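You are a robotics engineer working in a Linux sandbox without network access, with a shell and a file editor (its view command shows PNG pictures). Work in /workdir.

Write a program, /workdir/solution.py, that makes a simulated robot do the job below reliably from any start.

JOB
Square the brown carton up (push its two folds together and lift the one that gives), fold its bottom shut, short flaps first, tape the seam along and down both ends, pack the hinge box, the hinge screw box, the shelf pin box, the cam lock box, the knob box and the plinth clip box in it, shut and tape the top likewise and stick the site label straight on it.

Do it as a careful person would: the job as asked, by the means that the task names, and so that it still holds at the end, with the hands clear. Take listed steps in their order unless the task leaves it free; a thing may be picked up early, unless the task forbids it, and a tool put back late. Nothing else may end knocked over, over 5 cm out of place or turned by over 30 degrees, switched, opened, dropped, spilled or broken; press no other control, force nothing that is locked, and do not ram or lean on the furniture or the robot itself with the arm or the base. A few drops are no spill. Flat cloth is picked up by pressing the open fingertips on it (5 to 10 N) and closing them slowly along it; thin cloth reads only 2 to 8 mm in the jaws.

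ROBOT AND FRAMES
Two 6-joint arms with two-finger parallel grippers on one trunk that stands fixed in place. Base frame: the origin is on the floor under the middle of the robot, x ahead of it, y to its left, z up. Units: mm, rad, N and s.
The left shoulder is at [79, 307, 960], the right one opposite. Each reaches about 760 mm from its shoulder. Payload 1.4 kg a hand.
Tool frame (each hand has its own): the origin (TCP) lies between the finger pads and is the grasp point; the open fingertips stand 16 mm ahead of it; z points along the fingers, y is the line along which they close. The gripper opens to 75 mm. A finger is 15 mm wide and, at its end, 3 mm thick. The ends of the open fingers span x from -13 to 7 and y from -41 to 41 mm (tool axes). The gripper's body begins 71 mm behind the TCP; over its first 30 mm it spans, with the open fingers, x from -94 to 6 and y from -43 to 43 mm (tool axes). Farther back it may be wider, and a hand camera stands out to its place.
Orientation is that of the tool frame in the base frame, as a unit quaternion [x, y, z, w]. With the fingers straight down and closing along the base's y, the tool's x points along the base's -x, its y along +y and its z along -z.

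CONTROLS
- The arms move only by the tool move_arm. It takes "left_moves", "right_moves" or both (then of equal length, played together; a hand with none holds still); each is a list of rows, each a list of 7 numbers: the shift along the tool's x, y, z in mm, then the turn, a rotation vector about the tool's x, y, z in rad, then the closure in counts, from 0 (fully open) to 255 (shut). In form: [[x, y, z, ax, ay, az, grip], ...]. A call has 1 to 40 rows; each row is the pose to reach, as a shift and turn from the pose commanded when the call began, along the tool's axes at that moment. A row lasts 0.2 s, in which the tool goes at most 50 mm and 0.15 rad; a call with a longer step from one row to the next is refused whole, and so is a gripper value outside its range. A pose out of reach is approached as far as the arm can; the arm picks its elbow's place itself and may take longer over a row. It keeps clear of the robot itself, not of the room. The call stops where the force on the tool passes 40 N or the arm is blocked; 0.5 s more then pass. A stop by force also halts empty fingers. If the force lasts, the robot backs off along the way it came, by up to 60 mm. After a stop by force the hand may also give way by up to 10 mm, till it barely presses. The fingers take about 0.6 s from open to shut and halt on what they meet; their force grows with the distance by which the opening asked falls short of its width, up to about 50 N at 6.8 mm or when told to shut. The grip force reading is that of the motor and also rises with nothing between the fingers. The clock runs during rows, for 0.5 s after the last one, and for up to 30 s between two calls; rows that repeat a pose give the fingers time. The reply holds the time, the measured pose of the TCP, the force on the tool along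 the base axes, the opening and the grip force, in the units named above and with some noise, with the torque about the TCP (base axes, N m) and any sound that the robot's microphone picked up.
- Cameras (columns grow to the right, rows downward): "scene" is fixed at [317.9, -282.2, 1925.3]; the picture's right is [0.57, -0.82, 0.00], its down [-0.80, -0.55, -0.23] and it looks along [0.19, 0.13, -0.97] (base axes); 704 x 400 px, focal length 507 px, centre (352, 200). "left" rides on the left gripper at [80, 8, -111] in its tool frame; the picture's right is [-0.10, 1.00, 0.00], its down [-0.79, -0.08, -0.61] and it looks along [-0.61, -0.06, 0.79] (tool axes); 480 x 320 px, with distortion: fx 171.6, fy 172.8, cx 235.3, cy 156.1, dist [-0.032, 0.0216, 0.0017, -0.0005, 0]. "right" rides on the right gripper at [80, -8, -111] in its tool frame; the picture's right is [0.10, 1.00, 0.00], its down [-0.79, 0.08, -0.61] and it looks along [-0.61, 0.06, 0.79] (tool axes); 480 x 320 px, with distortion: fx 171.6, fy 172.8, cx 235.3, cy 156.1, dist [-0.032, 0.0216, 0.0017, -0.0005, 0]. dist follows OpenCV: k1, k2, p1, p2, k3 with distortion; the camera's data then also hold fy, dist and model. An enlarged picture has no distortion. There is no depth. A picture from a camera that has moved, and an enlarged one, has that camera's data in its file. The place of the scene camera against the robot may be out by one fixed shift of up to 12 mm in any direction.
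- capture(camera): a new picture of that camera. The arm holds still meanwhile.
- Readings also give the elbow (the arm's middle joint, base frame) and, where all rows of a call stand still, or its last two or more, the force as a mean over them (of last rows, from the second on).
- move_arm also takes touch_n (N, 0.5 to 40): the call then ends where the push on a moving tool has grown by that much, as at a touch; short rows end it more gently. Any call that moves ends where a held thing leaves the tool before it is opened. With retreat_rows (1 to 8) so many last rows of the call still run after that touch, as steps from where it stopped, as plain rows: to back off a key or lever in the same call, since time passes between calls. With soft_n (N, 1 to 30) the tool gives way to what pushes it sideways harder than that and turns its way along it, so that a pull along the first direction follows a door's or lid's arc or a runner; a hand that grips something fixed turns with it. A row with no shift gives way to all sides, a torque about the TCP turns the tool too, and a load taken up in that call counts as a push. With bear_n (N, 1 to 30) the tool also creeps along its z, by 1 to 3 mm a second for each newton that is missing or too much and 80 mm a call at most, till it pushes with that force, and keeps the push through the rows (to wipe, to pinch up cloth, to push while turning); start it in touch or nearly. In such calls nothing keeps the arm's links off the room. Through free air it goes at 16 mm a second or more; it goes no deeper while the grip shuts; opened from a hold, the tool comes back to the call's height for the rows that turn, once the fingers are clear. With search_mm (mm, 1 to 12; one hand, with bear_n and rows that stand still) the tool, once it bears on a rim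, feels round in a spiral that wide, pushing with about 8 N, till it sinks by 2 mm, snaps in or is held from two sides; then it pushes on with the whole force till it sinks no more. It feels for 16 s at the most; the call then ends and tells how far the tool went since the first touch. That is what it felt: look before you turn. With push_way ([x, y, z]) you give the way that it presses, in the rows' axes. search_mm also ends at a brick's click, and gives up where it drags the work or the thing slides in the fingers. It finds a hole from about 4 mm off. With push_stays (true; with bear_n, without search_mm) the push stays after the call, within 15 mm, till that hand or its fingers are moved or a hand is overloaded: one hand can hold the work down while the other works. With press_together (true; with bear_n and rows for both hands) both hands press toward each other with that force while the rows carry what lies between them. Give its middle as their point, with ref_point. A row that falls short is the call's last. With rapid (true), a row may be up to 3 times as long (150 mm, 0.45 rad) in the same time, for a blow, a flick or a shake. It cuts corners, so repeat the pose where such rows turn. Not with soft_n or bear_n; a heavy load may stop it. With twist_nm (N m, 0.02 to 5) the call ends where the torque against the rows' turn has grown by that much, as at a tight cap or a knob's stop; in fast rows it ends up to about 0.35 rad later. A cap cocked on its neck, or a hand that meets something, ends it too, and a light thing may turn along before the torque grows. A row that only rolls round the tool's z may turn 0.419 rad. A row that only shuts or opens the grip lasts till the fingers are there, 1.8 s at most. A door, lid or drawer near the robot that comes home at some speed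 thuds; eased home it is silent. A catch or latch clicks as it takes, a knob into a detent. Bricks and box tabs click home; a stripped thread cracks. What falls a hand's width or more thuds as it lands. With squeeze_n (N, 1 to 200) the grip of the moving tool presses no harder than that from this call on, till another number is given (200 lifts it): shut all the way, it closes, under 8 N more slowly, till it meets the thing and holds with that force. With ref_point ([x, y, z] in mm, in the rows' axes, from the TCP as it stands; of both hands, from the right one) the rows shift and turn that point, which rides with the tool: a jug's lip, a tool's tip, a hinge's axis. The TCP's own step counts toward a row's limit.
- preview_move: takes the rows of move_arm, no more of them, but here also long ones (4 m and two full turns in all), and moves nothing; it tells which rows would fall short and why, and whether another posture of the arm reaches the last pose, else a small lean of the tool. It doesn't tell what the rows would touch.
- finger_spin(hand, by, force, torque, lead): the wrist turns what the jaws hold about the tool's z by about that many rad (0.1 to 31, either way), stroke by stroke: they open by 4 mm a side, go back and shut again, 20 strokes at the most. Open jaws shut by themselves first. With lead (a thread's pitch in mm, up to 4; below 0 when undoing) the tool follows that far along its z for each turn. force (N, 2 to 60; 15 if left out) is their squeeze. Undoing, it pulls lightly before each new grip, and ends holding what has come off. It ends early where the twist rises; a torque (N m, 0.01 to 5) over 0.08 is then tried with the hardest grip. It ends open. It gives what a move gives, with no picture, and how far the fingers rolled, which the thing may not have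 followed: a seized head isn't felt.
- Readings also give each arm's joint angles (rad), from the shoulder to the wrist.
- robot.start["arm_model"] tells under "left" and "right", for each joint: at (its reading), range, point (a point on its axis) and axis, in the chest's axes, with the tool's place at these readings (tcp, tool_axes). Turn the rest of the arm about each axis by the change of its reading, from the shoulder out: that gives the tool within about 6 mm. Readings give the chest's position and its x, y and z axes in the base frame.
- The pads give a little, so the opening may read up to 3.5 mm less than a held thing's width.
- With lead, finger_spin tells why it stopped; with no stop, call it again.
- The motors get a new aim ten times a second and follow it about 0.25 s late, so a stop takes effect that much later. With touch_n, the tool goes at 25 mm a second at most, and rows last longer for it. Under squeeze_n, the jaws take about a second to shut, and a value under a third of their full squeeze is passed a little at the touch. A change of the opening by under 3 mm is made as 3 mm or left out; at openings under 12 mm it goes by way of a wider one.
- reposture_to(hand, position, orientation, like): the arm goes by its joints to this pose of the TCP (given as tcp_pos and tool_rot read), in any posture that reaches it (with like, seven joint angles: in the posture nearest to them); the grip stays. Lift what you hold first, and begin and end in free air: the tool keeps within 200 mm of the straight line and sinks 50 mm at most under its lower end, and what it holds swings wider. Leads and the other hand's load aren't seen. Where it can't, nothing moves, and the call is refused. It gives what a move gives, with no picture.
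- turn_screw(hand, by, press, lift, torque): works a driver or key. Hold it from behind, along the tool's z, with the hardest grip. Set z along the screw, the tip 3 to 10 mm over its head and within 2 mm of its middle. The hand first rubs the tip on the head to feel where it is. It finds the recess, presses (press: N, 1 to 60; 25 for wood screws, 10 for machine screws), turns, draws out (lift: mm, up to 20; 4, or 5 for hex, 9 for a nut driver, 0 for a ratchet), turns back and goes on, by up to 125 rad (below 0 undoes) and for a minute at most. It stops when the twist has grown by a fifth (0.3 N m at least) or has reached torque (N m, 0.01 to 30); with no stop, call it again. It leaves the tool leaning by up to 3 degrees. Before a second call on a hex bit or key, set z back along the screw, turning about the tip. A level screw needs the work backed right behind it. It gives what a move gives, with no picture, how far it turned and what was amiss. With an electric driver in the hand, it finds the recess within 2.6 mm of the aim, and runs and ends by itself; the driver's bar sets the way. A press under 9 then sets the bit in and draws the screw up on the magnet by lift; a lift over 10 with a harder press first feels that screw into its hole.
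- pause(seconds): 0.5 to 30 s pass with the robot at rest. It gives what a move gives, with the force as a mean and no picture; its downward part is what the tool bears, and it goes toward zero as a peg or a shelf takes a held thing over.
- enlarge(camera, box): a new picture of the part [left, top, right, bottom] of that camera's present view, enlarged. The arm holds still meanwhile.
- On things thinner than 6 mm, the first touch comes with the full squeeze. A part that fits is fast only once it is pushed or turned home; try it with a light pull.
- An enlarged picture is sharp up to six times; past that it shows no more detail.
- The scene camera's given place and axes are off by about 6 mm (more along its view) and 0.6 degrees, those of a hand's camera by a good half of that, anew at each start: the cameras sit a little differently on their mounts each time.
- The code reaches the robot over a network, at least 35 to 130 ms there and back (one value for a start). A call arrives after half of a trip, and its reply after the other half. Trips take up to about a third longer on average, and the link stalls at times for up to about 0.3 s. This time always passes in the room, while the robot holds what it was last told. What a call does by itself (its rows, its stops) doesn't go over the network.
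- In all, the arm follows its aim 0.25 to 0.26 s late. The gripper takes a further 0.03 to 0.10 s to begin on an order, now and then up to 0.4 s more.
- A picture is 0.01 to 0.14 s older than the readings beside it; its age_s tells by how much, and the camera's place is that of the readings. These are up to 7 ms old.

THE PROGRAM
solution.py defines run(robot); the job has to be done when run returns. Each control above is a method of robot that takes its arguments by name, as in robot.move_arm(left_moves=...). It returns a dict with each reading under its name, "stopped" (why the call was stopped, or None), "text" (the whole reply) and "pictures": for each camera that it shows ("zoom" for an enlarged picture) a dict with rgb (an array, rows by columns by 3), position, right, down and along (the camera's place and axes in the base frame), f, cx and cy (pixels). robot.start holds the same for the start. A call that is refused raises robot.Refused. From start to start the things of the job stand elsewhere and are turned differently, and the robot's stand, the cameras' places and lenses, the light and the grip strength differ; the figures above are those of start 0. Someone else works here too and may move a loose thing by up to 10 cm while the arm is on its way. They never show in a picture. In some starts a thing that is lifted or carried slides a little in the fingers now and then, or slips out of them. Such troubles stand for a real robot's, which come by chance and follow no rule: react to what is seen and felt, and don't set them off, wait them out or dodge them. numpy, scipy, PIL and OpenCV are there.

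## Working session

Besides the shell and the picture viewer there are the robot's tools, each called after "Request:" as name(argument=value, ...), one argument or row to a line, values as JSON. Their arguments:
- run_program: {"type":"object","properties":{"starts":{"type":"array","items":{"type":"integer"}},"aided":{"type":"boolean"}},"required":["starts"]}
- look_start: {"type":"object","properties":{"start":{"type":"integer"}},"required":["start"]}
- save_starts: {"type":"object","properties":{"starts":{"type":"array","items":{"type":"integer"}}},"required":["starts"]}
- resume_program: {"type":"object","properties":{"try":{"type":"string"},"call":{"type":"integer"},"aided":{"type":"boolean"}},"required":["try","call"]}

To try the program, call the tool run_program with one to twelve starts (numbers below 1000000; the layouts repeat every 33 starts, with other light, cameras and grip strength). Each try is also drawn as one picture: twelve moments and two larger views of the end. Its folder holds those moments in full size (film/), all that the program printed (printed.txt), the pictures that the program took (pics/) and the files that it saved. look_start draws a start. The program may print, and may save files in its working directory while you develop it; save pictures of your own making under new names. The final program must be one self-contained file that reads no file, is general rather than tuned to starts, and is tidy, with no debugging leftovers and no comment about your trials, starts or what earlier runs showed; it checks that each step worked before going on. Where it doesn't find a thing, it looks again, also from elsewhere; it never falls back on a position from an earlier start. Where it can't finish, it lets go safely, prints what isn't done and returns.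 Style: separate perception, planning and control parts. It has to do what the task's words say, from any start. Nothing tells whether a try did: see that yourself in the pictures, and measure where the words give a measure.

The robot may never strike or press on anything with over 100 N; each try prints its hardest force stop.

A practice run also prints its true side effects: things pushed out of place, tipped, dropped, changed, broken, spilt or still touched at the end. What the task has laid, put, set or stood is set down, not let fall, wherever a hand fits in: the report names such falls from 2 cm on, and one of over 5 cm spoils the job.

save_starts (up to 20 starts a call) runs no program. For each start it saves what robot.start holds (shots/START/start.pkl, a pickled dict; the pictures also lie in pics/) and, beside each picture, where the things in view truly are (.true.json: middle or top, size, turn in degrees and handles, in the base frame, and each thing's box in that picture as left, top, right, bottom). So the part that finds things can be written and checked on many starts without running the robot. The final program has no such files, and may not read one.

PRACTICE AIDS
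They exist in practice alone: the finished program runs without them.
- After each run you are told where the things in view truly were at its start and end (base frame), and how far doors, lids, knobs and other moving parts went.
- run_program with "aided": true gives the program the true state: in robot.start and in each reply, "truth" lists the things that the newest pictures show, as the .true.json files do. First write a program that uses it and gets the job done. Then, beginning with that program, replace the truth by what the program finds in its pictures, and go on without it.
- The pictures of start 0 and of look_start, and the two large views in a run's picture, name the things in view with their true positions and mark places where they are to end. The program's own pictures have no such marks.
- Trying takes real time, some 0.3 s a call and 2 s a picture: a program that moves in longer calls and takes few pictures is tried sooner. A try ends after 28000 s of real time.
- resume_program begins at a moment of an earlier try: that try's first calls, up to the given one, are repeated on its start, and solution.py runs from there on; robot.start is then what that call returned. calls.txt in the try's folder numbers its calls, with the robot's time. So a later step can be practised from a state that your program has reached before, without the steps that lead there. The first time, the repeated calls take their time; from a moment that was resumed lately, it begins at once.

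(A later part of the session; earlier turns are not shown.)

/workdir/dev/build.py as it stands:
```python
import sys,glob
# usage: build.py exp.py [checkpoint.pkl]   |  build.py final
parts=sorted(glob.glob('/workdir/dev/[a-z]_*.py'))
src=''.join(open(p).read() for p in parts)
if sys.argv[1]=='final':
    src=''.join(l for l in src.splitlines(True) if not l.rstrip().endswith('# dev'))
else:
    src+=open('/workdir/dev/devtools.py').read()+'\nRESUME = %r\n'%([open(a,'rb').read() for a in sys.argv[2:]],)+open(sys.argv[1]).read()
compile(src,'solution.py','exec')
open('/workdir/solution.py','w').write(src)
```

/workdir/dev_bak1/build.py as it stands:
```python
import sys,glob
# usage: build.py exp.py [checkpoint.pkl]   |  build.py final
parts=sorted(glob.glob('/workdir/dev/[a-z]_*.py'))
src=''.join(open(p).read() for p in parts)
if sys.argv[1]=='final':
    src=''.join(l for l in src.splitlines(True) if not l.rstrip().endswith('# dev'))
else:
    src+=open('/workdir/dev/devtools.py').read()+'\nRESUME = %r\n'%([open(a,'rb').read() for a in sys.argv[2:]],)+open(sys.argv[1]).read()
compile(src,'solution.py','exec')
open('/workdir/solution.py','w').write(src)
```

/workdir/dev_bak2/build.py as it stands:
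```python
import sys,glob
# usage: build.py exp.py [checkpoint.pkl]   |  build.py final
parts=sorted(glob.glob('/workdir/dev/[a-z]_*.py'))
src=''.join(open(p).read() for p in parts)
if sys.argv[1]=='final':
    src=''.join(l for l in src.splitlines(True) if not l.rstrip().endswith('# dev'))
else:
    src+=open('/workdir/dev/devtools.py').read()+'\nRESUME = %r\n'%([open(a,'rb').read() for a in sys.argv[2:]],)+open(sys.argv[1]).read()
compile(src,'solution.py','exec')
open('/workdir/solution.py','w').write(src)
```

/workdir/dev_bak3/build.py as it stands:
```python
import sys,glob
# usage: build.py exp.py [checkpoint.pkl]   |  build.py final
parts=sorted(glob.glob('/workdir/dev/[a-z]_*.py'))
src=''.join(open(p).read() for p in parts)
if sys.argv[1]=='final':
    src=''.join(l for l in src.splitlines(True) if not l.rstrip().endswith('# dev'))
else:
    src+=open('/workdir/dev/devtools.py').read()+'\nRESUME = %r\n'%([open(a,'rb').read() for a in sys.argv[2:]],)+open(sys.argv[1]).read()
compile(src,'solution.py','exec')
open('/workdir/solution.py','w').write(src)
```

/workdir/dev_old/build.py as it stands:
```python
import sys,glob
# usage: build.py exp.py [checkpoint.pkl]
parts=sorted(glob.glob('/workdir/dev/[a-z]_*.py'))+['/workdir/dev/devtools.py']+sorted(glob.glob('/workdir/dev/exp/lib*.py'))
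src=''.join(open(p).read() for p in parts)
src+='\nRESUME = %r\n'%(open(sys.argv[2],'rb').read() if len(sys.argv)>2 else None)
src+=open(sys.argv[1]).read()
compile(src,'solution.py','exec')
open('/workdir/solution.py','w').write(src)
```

View /tmp/m.jpg

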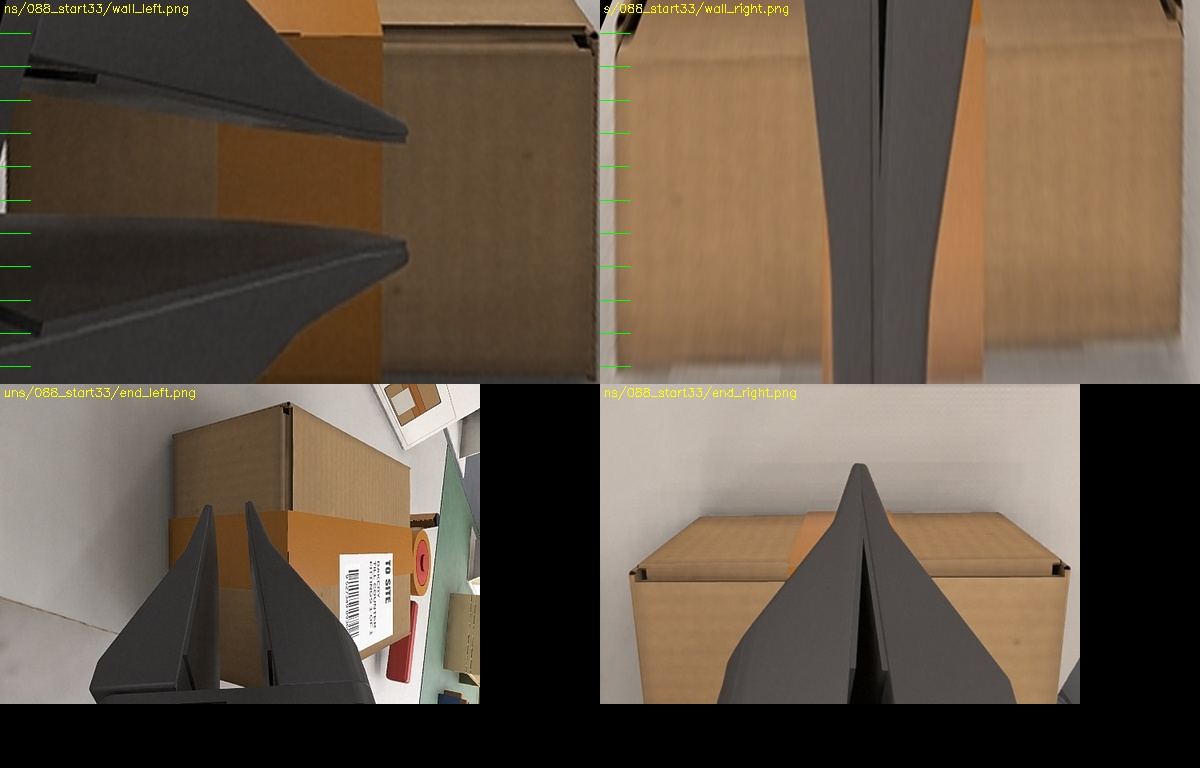

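View /tmp/card.jpg

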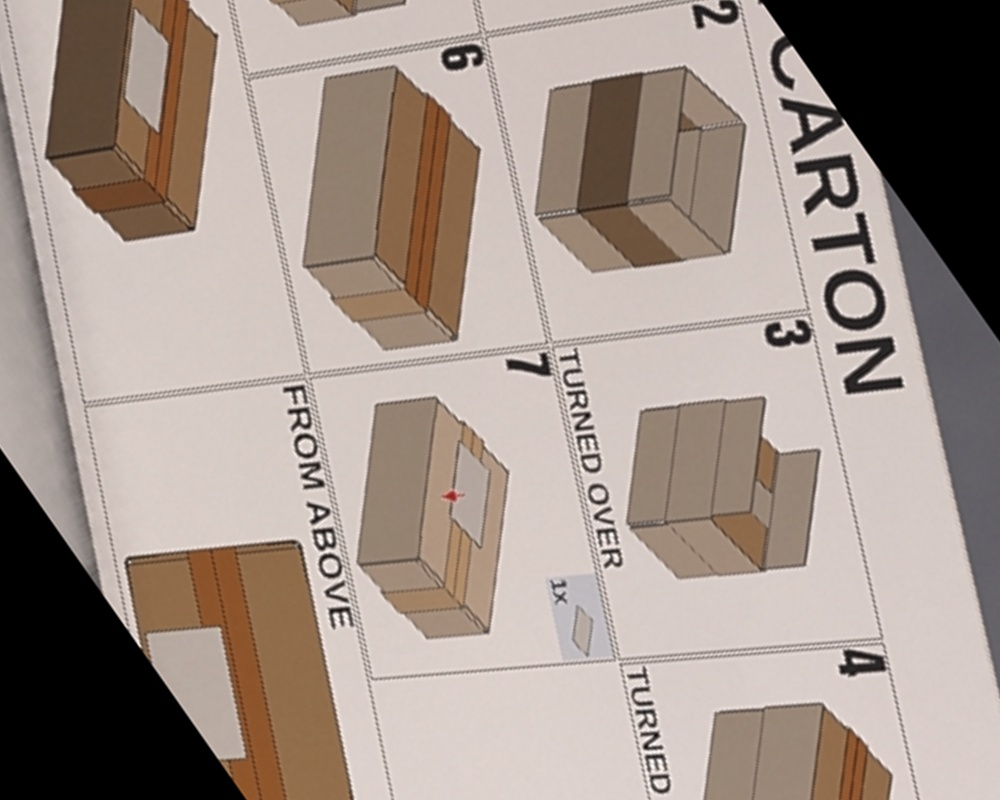

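```bash
cd /workdir/dev; python3 build.py final; wc ../solution.py; awk 'length>120{print FILENAME":"FNR": "$0}' [a-z]_*.py | grep -v "# dev$"; python3 - <<'E'
import ast,re,collections
src=open('/workdir/solution.py').read(); t=ast.parse(src)
words=collections.Counter(re.findall(r'[A-Za-z_]\w*',re.sub(r'""".*?"""','',src,flags=re.S)))
names=set()
for n in ast.walk(t):
    if isinstance(n,(ast.FunctionDef,ast.ClassDef)): names.add(n.name)
    if isinstance(n,ast.Name) and isinstance(n.ctx,ast.Store): names.add(n.id)
    if isinstance(n,ast.Attribute) and isinstance(n.ctx,ast.Store): names.add(n.attr)
    if isinstance(n,ast.alias): names.add(n.asname or n.name)
print('once:',[n for n in names if words[n]<2])
for n in ast.walk(t):
    if isinstance(n,ast.FunctionDef):
        used={x.id for x in ast.walk(n) if isinstance(x,ast.Name) and isinstance(x.ctx,ast.Load)}
        st={x.id for x in ast.walk(n) if isinstance(x,ast.Name) and isinstance(x.ctx,ast.Store)}|{a.arg for a in n.args.args}
        u=st-used-{'self','_','cls'}
        if u: print(n.name,n.lineno,u)
E
python3 -m pyflakes ../solution.py 2>&1 | head; sed -n 1,40p ../solution.py; grep -n "#" ../solution.py | grep -v "====" 
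```

```text
  3147  16996 151032 ../solution.py
b_arm.py:28:     ERROR_SPREAD = np.ravel(np.array([(0.3, 0.7, 0.5, 7, 3, 2), (0.1, 0.4, 0.1, 0.5, 0.5, 3), (0.1, 0.3, 0.1, 0.5, 0.5, 1),
b_arm.py:30:                                       (2.5, 0.3, 0.8, 3, 0.5, 0.5), (0.25, 0.25, 0.25, 3, 2.5, 2.5)]) * np.repeat((DEG, 1), 3))
b_arm.py:120:         torques = self.levers(step.pose, step.part) @ step.force + self.levers(step.pose, load.balance)[:, 2] * load.weight
b_arm.py:125:         torques = (self.joints(aim) - self.joints(tool)) * self.STIFFNESS - self.levers(tool, load.balance)[:, 2] * load.weight
c_space.py:86:         wanted = min([margin] + [gaps.min() - 2 + 0.1 * np.abs(balls - near).max() for gaps, near in zip(end_gaps, end_balls)])
d_vision.py:175:         crest = np.maximum(falls[keep] - 0.7 * falls[keep, best, None], 1e-9) * (np.abs(offsets - offsets[best, None]) < 3)
e_things.py:68:         """Search the views round a point of the table and take the best fit, which is returned; None if there is none."""
e_things.py:144:         centres = np.array(list(itertools.product((-1, 0, 1), (-1, 1), [0]))) * (vec(self.length, self.width, 0) / 2 - 14)
e_things.py:145:         return Load(placed(place, balls_at(centres + EZ * self.height / 2, radius)), self.WEIGHT, place @ (EZ * self.height / 2))
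e_things.py:283:         grids = [self.place @ frame @ list(itertools.product(np.linspace(low[0], high[0], 7), [0], np.linspace(low[2], high[2], 3)))
e_things.py:392:     DRAWINGS = ((148, 226), (49, 234), (-52, 237), (-151, 239), (148, 142), (49, 145), (-52, 135), (100, 53), (-102, 49))
g_moves.py:47:         return np.vstack([arm_balls(arm, arm.joints(step.pose), np.vstack([hand_balls(step.opening), self.load().balls]))
g_moves.py:71:     choices = dict(distance=(400, 480, 320, 560), slope=(40, 28, 52, 18), bearing=(65, 45, 85, 25, 105), roll=(90, 0, 180))
g_moves.py:244:         rows = (54, 52, 12, 2), (54, 52, 25, 3), (54, 52, 40, 4), (54, 52, 50, 5), (65, 30, 50, 7), (80, 10, 50, 8), (104, 0, 50, 8)
g_moves.py:290:     SQUEEZING = ((40, 26, 70, 1), (44, 0, 70, 6), (38, -24, 66, 8), (36, -26, 42, 8), (24, -28, 28, 7), (14, -28, 17, 5))
g_moves.py:478:         return facing((np.interp(self.pitch, (55, 75), (-54, -62)), Gun.HANDLE_Y, Gun.MIDDLE_HEIGHT), self.twist, self.pitch)
g_moves.py:558:         return tilted(Label.PINCH + shift, EY, self.pitch) @ facing((0, 0, 0), self.twist, 0, self.roll, part=TIP_CORNER)
g_moves.py:584:         return [self.step(self.pinching(self.reach(slope)), SHUT) for slope in np.linspace(Label.droop(self.pitch), 10, 5)]
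g_moves.py:587:         return [self.step(self.pinching(self.reach(10, up) - EX * back), 12) for back, up in ((0, 0), (32, 0), (45, 30))]
g_moves.py:603:         return [self.at(*spot, up, force) for spot in spots for up, force in ((12, 0), (0, 7), (0, 7), (0, 7), (12, 0), (12, 0))]
h_planner.py:171:         """Where to stand the carton: well within reach, clear of everything, and in the end clear of the gun's own place."""
h_planner.py:218:             found = min(1, self.room_round(laid.balls(), carton) / 40, (laid.corners()[:, 0].min() - world.edge - 5) / 20)
h_planner.py:229:         return max(options, key=lambda grasp: grasp.ease - (abs(grasp.pitch - 84) / 4 + abs(grasp.lean) + abs(grasp.twist)) / 100)
h_planner.py:245:             return found - 1 if found < 0 else min(found, self.taking_box(box.supposed(place=goal), pitch=pitch, **plain).ease)
h_planner.py:257:             room = min(self.room_round(ahead, box), ahead[-1, 0] - self.world.edge, self.world.leftmost + 40 - ahead[-1, 1])
n_lookout.py:115:         """Take a hand to where its camera sees a point, clear of the balls that are taken; False if there is no room."""
p_skills.py:213:         self.rig.move(80, right=[fork.on(each, 0, 1, off) for each, off in ((135, 0), (120, 0), (105, 2), (90, 8), (85, 50))])
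p_skills.py:296:         self.rig.move(60, settle=3, left=[left.at(*row) for row in rows], right=[straddle.bracing(row[2]) for row in rows])
p_skills.py:578:         self.eyes.watch(self.rig.hands[other(laying.side)], hanging.corners().mean(0), distance=250, slope=42, bearing=90)
z_job.py:60:                 *(("turn the carton over", step, carton, 4) for step in (turner.lay_down, turner.stand_up, turner.straighten)),
once: ['__matmul__', 'WIDTH', 'LENGTH']
more_seeds 708 {'seeds'}
python3.13: No module named pyflakes
import collections
import contextlib
import copy
import functools
import itertools
import math
import re

import cv2
import numpy as np
from scipy import ndimage, spatial
from scipy.spatial.transform import Rotation

# ======================================================================================
# Geometry (mm, rad)
# ======================================================================================

EX, EY, EZ = np.eye(3)
SIDES = ("left", "right")
DEG = math.pi / 180
OPEN, SHUT = 75.0, 0.0
TIP, TIP_CORNER, NO_FORCE = np.array([(0, 0, 16), (7, 0, 16), (0, 0, 0)], float)


class Trouble(Exception):
    """A step that could not be done or did not work."""


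def vec(*values):
    return np.array(values, float)


def unit(v):
    v = np.asarray(v, float)
    return v / np.linalg.norm(v)


def turn(axis, angle):
    """Rotation matrix for an angle about an axis."""
    return spun(unit(axis) * angle)
15:# Geometry (mm, rad)
132:# A waypoint of a hand: its pose, its opening, and the force that a part of it exerts there.
135:# What a hand carries, in its tool frame: balls that cover it, its weight and its centre of mass.
271:# Planning: room for the arms, and ways through it
429:# Perception: pictures, colours and the fitting of shapes to them
650:# Perception: the things of the job
1105:# Perception: bringing the cameras and the arms into agreement
1199:# Planning: the manoeuvres (their angles are in degrees)
1484:    # inward, up, opening, downward force
1594:    # Rows of the roller's y and z, and the slope at which the handle rises ahead of it.
1805:# Planning: where to do what
2113:# Control: the robot's calls in terms of real poses in the base frame
2303:# Control: looking
2497:# Control: the steps of the job
3068:# The job
```

```bash
cd /workdir/dev; sed -n 1,300p e_things.py | grep -v "# dev$"
```

```text
# ======================================================================================
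# Perception: the things of the job
# ======================================================================================

TABLE_HEIGHT = 740.0


class Thing:
    """Something on the table. Its place is a level frame on the table, or None while unknown."""

    colours = ()
    spacing, grid, enough, vaguest = 4.0, 3.0, 0.45, 2.0
    turns = np.arange(-48, 49, 8) * DEG
    loose, taken_from, other_states = True, None, ()

    def __init__(self, name, solids=()):
        self.name, self.shape, self.place = name, list(solids), None

    @property
    def home(self):
        return self.taken_from or self.place

    def solids(self):
        """Convex solids, as corners in the frame of its place, that make up what is seen of it."""
        return self.shape

    def corners(self):
        return self.place @ np.vstack(self.solids())

    def blocks(self):
        corners = np.vstack(self.solids())
        return [Block(self.place, corners.min(0), corners.max(0))]

    def supposed(self, **changes):
        """A copy of it as it would be after these changes."""
        twin = copy.copy(self)
        vars(twin).update(changes)
        return twin

    def evidence(self, view):
        return view.likeness(*self.colours)

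    def fit(self, sights, frame):
        def solids_of(values):
            return [Pose.flat(*values[:2], frame.p[2], values[2]) @ solid for solid in self.solids()]
        return fit_shape(sights, solids_of, (*frame.p[:2], frame.yaw), (30, 30, 0.5), spacing=self.spacing)

    def adopt(self, values, height):
        self.place = Pose.flat(*values[:2], height, values[2])

    def sights(self, views):
        return [(view, self.evidence(view)) for view in views]

    def spot(self, views, centre, half, yaws):
        """Search a wide part of the table and take the best match as its rough place; False if there is none."""
        score, place = search_shape(self.sights(views), self.solids(), centre, half, yaws, 1.5 * self.grid)[0]
        self.place = place if score > 0.0 else None
        return self.place is not None

    def more_seeds(self, seeds):
        """Further places to start a fit from, if those that the search liked best gave no good one."""
        return [self.place]

    def locate(self, views, centre, half, yaws):
        """Search the views round a point of the table and take the best fit, which is returned; None if there is none."""
        sights = self.sights(views)
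        found = search_shape(sights, self.solids(), centre, half, yaws, self.grid)
        seeds = [frame for score, frame in found if score > 0.05]
        fits = [self.fit(sights, frame) for frame in seeds[:3]]
        if all(fit.agreement < 0.8 for fit in fits):
            fits += [self.fit(sights, frame) for frame in self.more_seeds(seeds)]
        best = max(fits, key=lambda fit: fit.agreement, default=None)
        if best:
            self.adopt(best.values, centre[2])
        return best


class Box(Thing):
    """A small printed box with rounded edges; x lies along its length."""

    KINDS = (("hinge box", "blue", (78, 52, 36)), ("hinge screw box", "red", (70, 46, 32)),
             ("shelf pin box", "yellow", (62, 42, 28)), ("cam lock box", "green", (74, 50, 34)),
             ("knob box", "black", (76, 46, 38)), ("plinth clip box", "orange", (68, 44, 34)))
    WEIGHT, SQUEEZE = 1.0, 16.0
    turns, faintest = np.arange(-90, 90, 15) * DEG, 0.45

    def __init__(self, name, colour, size):
        super().__init__(name)
        self.colours = (colour,)
        self.length, self.width, self.height = size

    @property
    def other_states(self):
        """It may have rolled over."""
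        return [self.supposed(width=self.height, height=self.width)]

    def solids(self):
        half = vec(self.length, self.width, self.height) / 2 - 0.75
        return [cuboid(-half, half) + EZ * self.height / 2]

    def evidence(self, view):
        """Its colour, with the gaps that its print leaves filled."""
        colour = super().evidence(view)
        filled = np.zeros_like(colour)
        for outline in cv2.findContours((colour > 0.6).astype(np.uint8), cv2.RETR_EXTERNAL, cv2.CHAIN_APPROX_SIMPLE)[0]:
            if self.radius(view, outline) < 70:
                fill_hull(filled, outline[:, 0], 0.8)
        return np.maximum(colour, filled)

    @staticmethod
    def radius(view, outline):
        """How large an outline in a view is at the height of the boxes."""
        middle, radius = cv2.minEnclosingCircle(outline)
        return radius * view.mm_per_pixel(view.at_height(middle, TABLE_HEIGHT + 30))

    def single_out(self, views, centre, half, yaws):
        """Of the patches of its colour, take the one that has its outline; False if none has."""
        unvisited, fits = [(view, np.minimum(evidence, 0.9)) for view, evidence in self.sights(views)], []
        while len(fits) < 5 and all(fit.agreement < 0.7 for fit in fits):
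            _, self.place = search_shape(unvisited, self.solids(), centre, half, yaws, 1.5 * self.grid)[0]
            for view, evidence in unvisited:
                fill_hull(evidence, view.project(self.corners()), 0.3)
            middle = self.corners().mean(0)
            nearest = sorted(views, key=lambda view: (not view.sees(middle), view.mm_per_pixel(middle)))
            fits.append(self.locate(nearest[:5], self.place.p, (25, 25), yaws))
        best = max(fits, key=lambda fit: fit.agreement * (fit.spread[:2].max() < self.vaguest))
        self.adopt(best.values, centre[2])
        return best.agreement > self.enough

    def ends(self):
        """Its place, and the same turned end for end."""
        return self.place, self.place @ Pose.flat(0, 0, 0, math.pi)

    def load(self, place):
        """The box as the load of a hand in whose tool frame it has this place."""
        radius = self.height / 2 + 3
        centres = np.array(list(itertools.product((-1, 0, 1), (-1, 1), [0]))) * (vec(self.length, self.width, 0) / 2 - 14)
        return Load(placed(place, balls_at(centres + EZ * self.height / 2, radius)), self.WEIGHT, place @ (EZ * self.height / 2))

    def missing_from(self, view):
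        """True if its place is open to view and it isn't there."""
        pixels = view.project(plane_grid(self.place.moved(EZ * self.height), (self.length / 2.5, self.width / 2.5), 4))
        seen = sample(view.hidden, pixels, 1.0) < 0.5
        return seen.mean() > 0.3 and sample(self.evidence(view), pixels)[seen].mean() < self.faintest


class DarkBox(Box):
    """The black box. Shadows can be as dark, but their edges are soft."""

    lookalikes, faintest = (), 0.25

    def evidence(self, view):
        """Darkness against the table round it, unclipped so that sharp edges stand out, with its print filled in."""
        red, blue, light = view.tone
        grey = ramp(np.hypot(red, blue), 0.25, 0.12)
        table = np.percentile(np.append(light[(grey > 0.9) & (view.hidden < 0.5)], 0), 70)
        dark = (grey * np.clip(np.clip(table, -0.5, 0) - light, 0, 1.6)).astype(np.float32)
        for corners in self.lookalikes:
            fill_hull(dark, view.project(corners), 0.0)
        filled = np.zeros_like(dark)
        for level in (0.3, 0.6):
            for outline in cv2.findContours((dark > level).astype(np.uint8), cv2.RETR_LIST, cv2.CHAIN_APPROX_SIMPLE)[0]:
                if cv2.contourArea(outline, oriented=True) > 0 and self.radius(view, outline) < 32:
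                    fill_hull(filled, outline[:, 0], 0.9)
        return np.maximum(dark, filled)

    def more_seeds(self, seeds):
        shifts = (0, 0, 0), (0, 15, 0), (0, -15, 0), (17, 0, 0), (-17, 0, 0)
        return [self.place, *(seed.stepped(shift) for seed in seeds for shift in shifts)]


class Carton(Thing):
    """The carton. In its own frame y runs along the seam and z toward the end being worked on.

    While it lies, that end faces the robot. Its spread is the angle between its walls, and its
    flaps are the angles of the left, right, near and far flap of that end.
    """

    HALF_LENGTH, HALF_WIDTH, HALF_HEIGHT, FLAP = 122.0, 87.0, 51.0, 85.0
    LEFT, RIGHT, NEAR, FAR = range(4)
    STILL_FLAT = 10 * DEG
    contents = ()
    colours = ("brown",)
    spacing, grid = 8.0, 5.0

    def __init__(self):
        super().__init__("carton")
        self.lying, self.taped, self.other_end_shut = True, False, False
        self.spread, self.flaps = 2 * DEG, np.zeros(4)
        self.doubt = np.full(5, 0.01)

    def depth(self):
        """From the middle of its walls to its other end."""
        return self.HALF_HEIGHT + (2 if self.other_end_shut else self.FLAP)

    def middle(self):
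        """Its own frame, in that of its place."""
        if self.lying:
            return Pose((0, 0, 4 + 85 * math.sin(self.spread)), turn(EY, -math.pi / 2))
        return Pose((0, 0, self.depth()))

    def base(self):
        """While it lies: the frame under the middle of the wall that rests on the table."""
        return self.place.stepped((0, 85 * math.cos(self.spread), 0))

    def opened(self, spread, shift):
        """While it lies: how it would be with another spread, and shifted to the right."""
        return self.supposed(spread=spread, place=self.base().stepped((0, -shift - 85 * math.cos(spread), 0)))

    def laid_down(self, edge):
        """How it would lie with its shut end away from the robot and the end of its lowest flap at this frame."""
        return self.supposed(lying=True, taped=False, other_end_shut=True, spread=math.pi - self.spread,
                             flaps=np.zeros(4), place=edge.stepped((self.FLAP + self.HALF_HEIGHT, 0, 0)))

    def standing(self, place, other_end_shut):
        return self.supposed(lying=False, spread=math.pi / 2, place=place, other_end_shut=other_end_shut)

    def top(self):
        """While it stands: the frame at the middle of the long flaps' creases."""
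        return self.place.stepped((0, 0, self.depth() + self.HALF_HEIGHT))

    def crease(self, flap):
        """While it stands: the frame at the middle of a flap's crease, turned like its wall."""
        across, along = self.spans()
        x, y, _ = (along, -along, -across, across)[flap]
        short = flap in (self.LEFT, self.RIGHT)
        return self.top() @ Pose.flat(x, y, -4 * short, (self.spread - math.pi / 2) * short)

    def spans(self):
        """From its middle to the far wall and to the left wall."""
        sine = math.sin(self.spread)
        return vec(2 + 84 * sine, -85 * math.cos(self.spread), 0), EY * (120 + sine)

    def panels(self):
        """Each wall with its two flaps: their frames in that of its place, and two corners of each."""
        across, along = self.spans()
        for centre, half, height, flap in zip((along, -along, -across, across), (across, -across, along, -along),
                                              (47, 47, 51, 51), self.flaps):
            wall, width = self.middle() @ Pose.aimed(centre, EZ, half), np.linalg.norm(half)
            leaf = (3 - width, -2, 0), (width - 3, 2, self.FLAP)
            yield wall, (-width, -2, -height), (width, 2, height)
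            yield wall @ Pose((0, 0, height), turn(EX, flap)), *leaf
            yield wall @ Pose((0, 0, -height), turn(EX, math.pi / (1 + self.other_end_shut))), *leaf

    def solids(self):
        return [frame @ cuboid(low, high) for frame, low, high in self.panels()]

    def blocks(self):
        """Its panels; till it is shut, also its flaps where they would be had they sprung up again."""
        panels = list(self.panels())
        if self.flaps.min() < 80 * DEG and self.flaps.max() > 20 * DEG:
            panels += list(self.supposed(flaps=np.zeros(4)).panels())[1::3]
        return [Block(self.place @ frame, low, high) for frame, low, high in panels]

    def surrounds(self, point):
        return np.all(np.abs(self.place.inv() @ point)[:2] < (self.HALF_WIDTH, self.HALF_LENGTH))

    def screens(self, eye, point):
        """The corners of each panel that may hide a point from an eye."""
        frames = [(self.place @ frame, cuboid(low, high)) for frame, low, high in self.panels()]
        return [frame @ corners for frame, corners in frames if np.prod((frame.inv() @ [eye, point])[:, 1]) < 0]

    def looks_sprung(self, flap, views):
        """From 0 to 1: how brown it is beyond the shut carton's outline, where this flap would show if it stood up."""
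        frame, low, high = list(self.supposed(flaps=np.full(4, 52 * DEG)).panels())[3 * flap + 1]
        shown = [np.zeros(150)]
        for view in views:
            beyond = np.zeros_like(view.hidden)
            fill_hull(beyond, view.project(self.place @ frame @ cuboid(low, high)))
            fill_hull(beyond, view.project(self.supposed(flaps=np.full(4, 78 * DEG)).corners()), 0.0)
            shown.append(self.evidence(view)[beyond > view.hidden])
        return np.concatenate(shown).mean()

    def balls(self):
        """Small balls all over its board, in the base frame."""
        grids = [self.place @ frame @ list(itertools.product(np.linspace(low[0], high[0], 7), [0], np.linspace(low[2], high[2], 3)))
                 for frame, low, high in self.panels()]
        return balls_at(np.vstack(grids), 3.0)

    def fit(self, sights, frame):
        def solids_of(values):
            place = Pose.flat(*values[:2], frame.p[2], values[2])
            return [place @ solid for solid in self.supposed(spread=values[3], flaps=values[4:]).solids()]
        return fit_shape(sights, solids_of, (*frame.p[:2], frame.yaw, self.spread, *self.flaps),
                         (30, 30, 0.3, *self.doubt), (20, 12, 6, 3), self.spacing)

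    def adopt(self, values, height):
        super().adopt(values, height)
        self.spread, self.flaps = values[3], values[4:]


class Gun(Thing):
    """The tape gun, lying on its side; x runs from its handle to its head."""
```

```bash
cd /workdir/dev; awk '/^class Label\(/{p=1} /^class Card/{p=0} /^class World/{p=1} p' e_things.py; sed -n 78,92p c_space.py; sed -n 240,247p g_moves.py; sed -n 548,606p g_moves.py
```

```text
class Label(Thing):
    """The site label on its feeder; x runs along it, away from its free end."""

    LENGTH, WIDTH, HEIGHT = 114.0, 76.0, 75.0
    FEEDER = (-34, -61, 0), (86, 61, 75)
    PINCH, FREE_LENGTH, SQUEEZE = vec(-39, 0, 75), 94.0, 25.0
    width, enough = 0.5, 0.5

    def __init__(self):
        super().__init__("site label", [cuboid((-57, -38, self.HEIGHT), (57, 38, self.HEIGHT + 0.3))])

    def evidence(self, view):
        """White paper, with its print filled in."""
        red, blue, light = view.tone
        paper = ramp(light, -0.45, 0.15) * ramp(np.hypot(red, blue), 0.25, 0.15)
        size = 2 * round(3.0 / view.mm_per_pixel(view.at_height(view.size / 2, 800))) + 1
        return cv2.morphologyEx(paper.astype(np.float32), cv2.MORPH_CLOSE, np.ones((min(size, 21),) * 2, np.uint8))

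    def blocks(self):
        return [Block(self.place, (-57, -38, 70), (0, 38, 76))]

    @staticmethod
    def droop(pitch):
        """The slope (degrees) at which it hangs from fingers of this pitch."""
        return pitch + 14 * math.cos(pitch * DEG)

    def load(self, place):
        """The label as the load of a hand in whose tool frame it has this place."""
        centres = [self.PINCH + (x, y, -x / 2) for x in (20, 60) for y in (-20, 20)]
        return Load(placed(place, balls_at(centres, 28)), 0.01)


class HangingLabel(Label):
    """The label as it hangs from fingers of some pitch."""

    enough, vaguest = 0.35, 5.0

    def __init__(self, place, pitch):
        super().__init__()
        slope = Pose(self.PINCH, turn(EY, self.droop(pitch) * DEG))
        self.place, self.shape = place, [slope @ cuboid((-17, -38, 0), (self.FREE_LENGTH, 38, 0.3))]

    def sights(self, views):
        """It hangs in a curve, which misleads least in the hand's camera that faces it."""
        return super().sights([view for view in views if view.camera in SIDES] or views)


class World:
    """What is known of the table and the things on it."""

    STAND = (Block(Pose(), (-70, -410, 800), (170, 410, 892)), Block(Pose(), (-70, -35, 800), (0, 35, 1800)),
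             Block(Pose(), (5, 245, 870), (115, 355, 990)), Block(Pose(), (5, -355, 870), (115, -245, 990)))

    def __init__(self):
        self.height, self.edge, self.leftmost = TABLE_HEIGHT, 170.0, 0.0
        self.carton, self.gun, self.label, self.card = Carton(), Gun(), Label(), Card()
        self.boxes = [(DarkBox if "black" in kind else Box)(*kind) for kind in Box.KINDS]
        self.surveyed = False

    def things(self):
        things = (self.carton, self.gun, self.label, self.card, *self.boxes)
        return [thing for thing in things if thing.place and thing.loose]

    def loose_boxes(self):
        return [box for box in self.boxes if box.loose]

    def blocks(self, *without):
        """Everything that the arms have to keep clear of; before the survey, all that might be there."""
        table, names = Pose((0, 0, self.height)), [thing.name for thing in without]
        blocks = [Block(table, (170, -1100, -60), (1100, 700, 0 if self.surveyed else 95)), *self.STAND]
        if self.label.place:
            blocks += [Block(self.label.home, *Label.FEEDER)]
        if not self.card.place:
            blocks += [Block(table, (580, -600, 0), (1000, 150, 280))]
        return blocks + [block for thing in self.things() if thing.name not in names for block in thing.blocks()]
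    end_balls = [arm_balls(arm, q, hand) for q in ends]
    end_gaps = [obstacles.gaps(balls) for balls in end_balls]

    def steps(a, b):
        return np.linspace(a, b, 2 + int(np.abs((b - a) * vec(1, 1, 0.9, 0.6, 0.5, 0.4)).max() / 0.04))[1:]

    def free(q):
        balls = arm_balls(arm, q, hand)
        wanted = min([margin] + [gaps.min() - 2 + 0.1 * np.abs(balls - near).max() for gaps, near in zip(end_gaps, end_balls)])
        return obstacles.gaps(balls).min() >= wanted

    def open_between(a, b):
        line = steps(a, b)
        return all(free(line[k]) for k in sorted(range(len(line)), key=lambda k: k % 4))

    def bending(self):
        return [self.on(angle, angle, SHUT, force=-EZ * down) for angle, down in ((10, 6), (25, 6), (40, 5), (52, 3))]

    def pushing(self):
        rows = (54, 52, 12, 2), (54, 52, 25, 3), (54, 52, 40, 4), (54, 52, 50, 5), (65, 30, 50, 7), (80, 10, 50, 8), (104, 0, 50, 8)
        return [self.on(angle, lean, opening, force=vec(0, 0.7 * cos(angle), -sin(angle)) * push)
                for angle, lean, opening, push in rows]

    def outline(self):
        return [self.above(SHUT), self.at(45, SHUT), self.at(0, SHUT)]


class LabelGrasp(Grasp):
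    """By the faces of the label's free end, which the fingers bend up by the pitch."""

    choices, opening, rise = dict(pitch=(15, 25, 35, 5, 45)), 26.0, 100.0

    def pinching(self, shift):
        return tilted(Label.PINCH + shift, EY, self.pitch) @ facing((0, 0, 0), self.twist, 0, self.roll, part=TIP_CORNER)

    def grasp(self):
        return self.pinching((0, 0, 0))

    def at(self, up, opening, back=0.0):
        return self.step(self.pinching((-back, 0, up + self.pitch / 4 * (opening == SHUT))), opening)

    def outline(self):
        return [self.at(0, self.opening, 35), self.at(0, self.opening, 8), self.at(self.rise, SHUT)]


class LabelLaying(LabelGrasp):
    """Sets the far end of the hanging label on its place, which is the frame, and lowers the rest."""

    choices = dict(pitch=(25, 35, 45))

    def reach(self, slope, up=0.0):
        """Where the fingers are, from their place on the flat label, when the label rises to them at this slope."""
        length = Label.FREE_LENGTH - np.interp(slope, (10, 30), (3, 0))
        return vec(Label.FREE_LENGTH - length * cos(slope), 0, length * sin(slope) + up)

    def hover(self):
        return self.reach(Label.droop(self.pitch), 30)

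    def lowering(self):
        return [self.step(self.pinching(self.reach(slope)), SHUT) for slope in np.linspace(Label.droop(self.pitch), 10, 5)]

    def leaving(self):
        return [self.step(self.pinching(self.reach(10, up) - EX * back), 12) for back, up in ((0, 0), (32, 0), (45, 30))]

    def outline(self):
        return [self.step(self.pinching(self.hover()), SHUT), *self.leaving()]


class Dab(Manoeuvre):
    """The right fingertips press the label on, from its middle outward; the frame lies on the label."""

    choices = dict(pitch=(80, 70, 60), roll=(90, -90))

    def at(self, across, along, up, force=0.0):
        return self.step(facing((across, along, up + 2), 0, self.pitch, self.roll, part=TIP), SHUT, -EZ * force)

    def dabs(self):
        spots = [(across, sign * along) for along in (7, 21, 35, 49) for sign in (1, -1) for across in (20, -20)]
        return [self.at(*spot, up, force) for spot in spots for up, force in ((12, 0), (0, 7), (0, 7), (0, 7), (12, 0), (12, 0))]

    def outline(self):
        return [self.at(0, 0, 45), *(self.at(across, along, 0, 7) for across in (20, -20) for along in (49, -49))]
```

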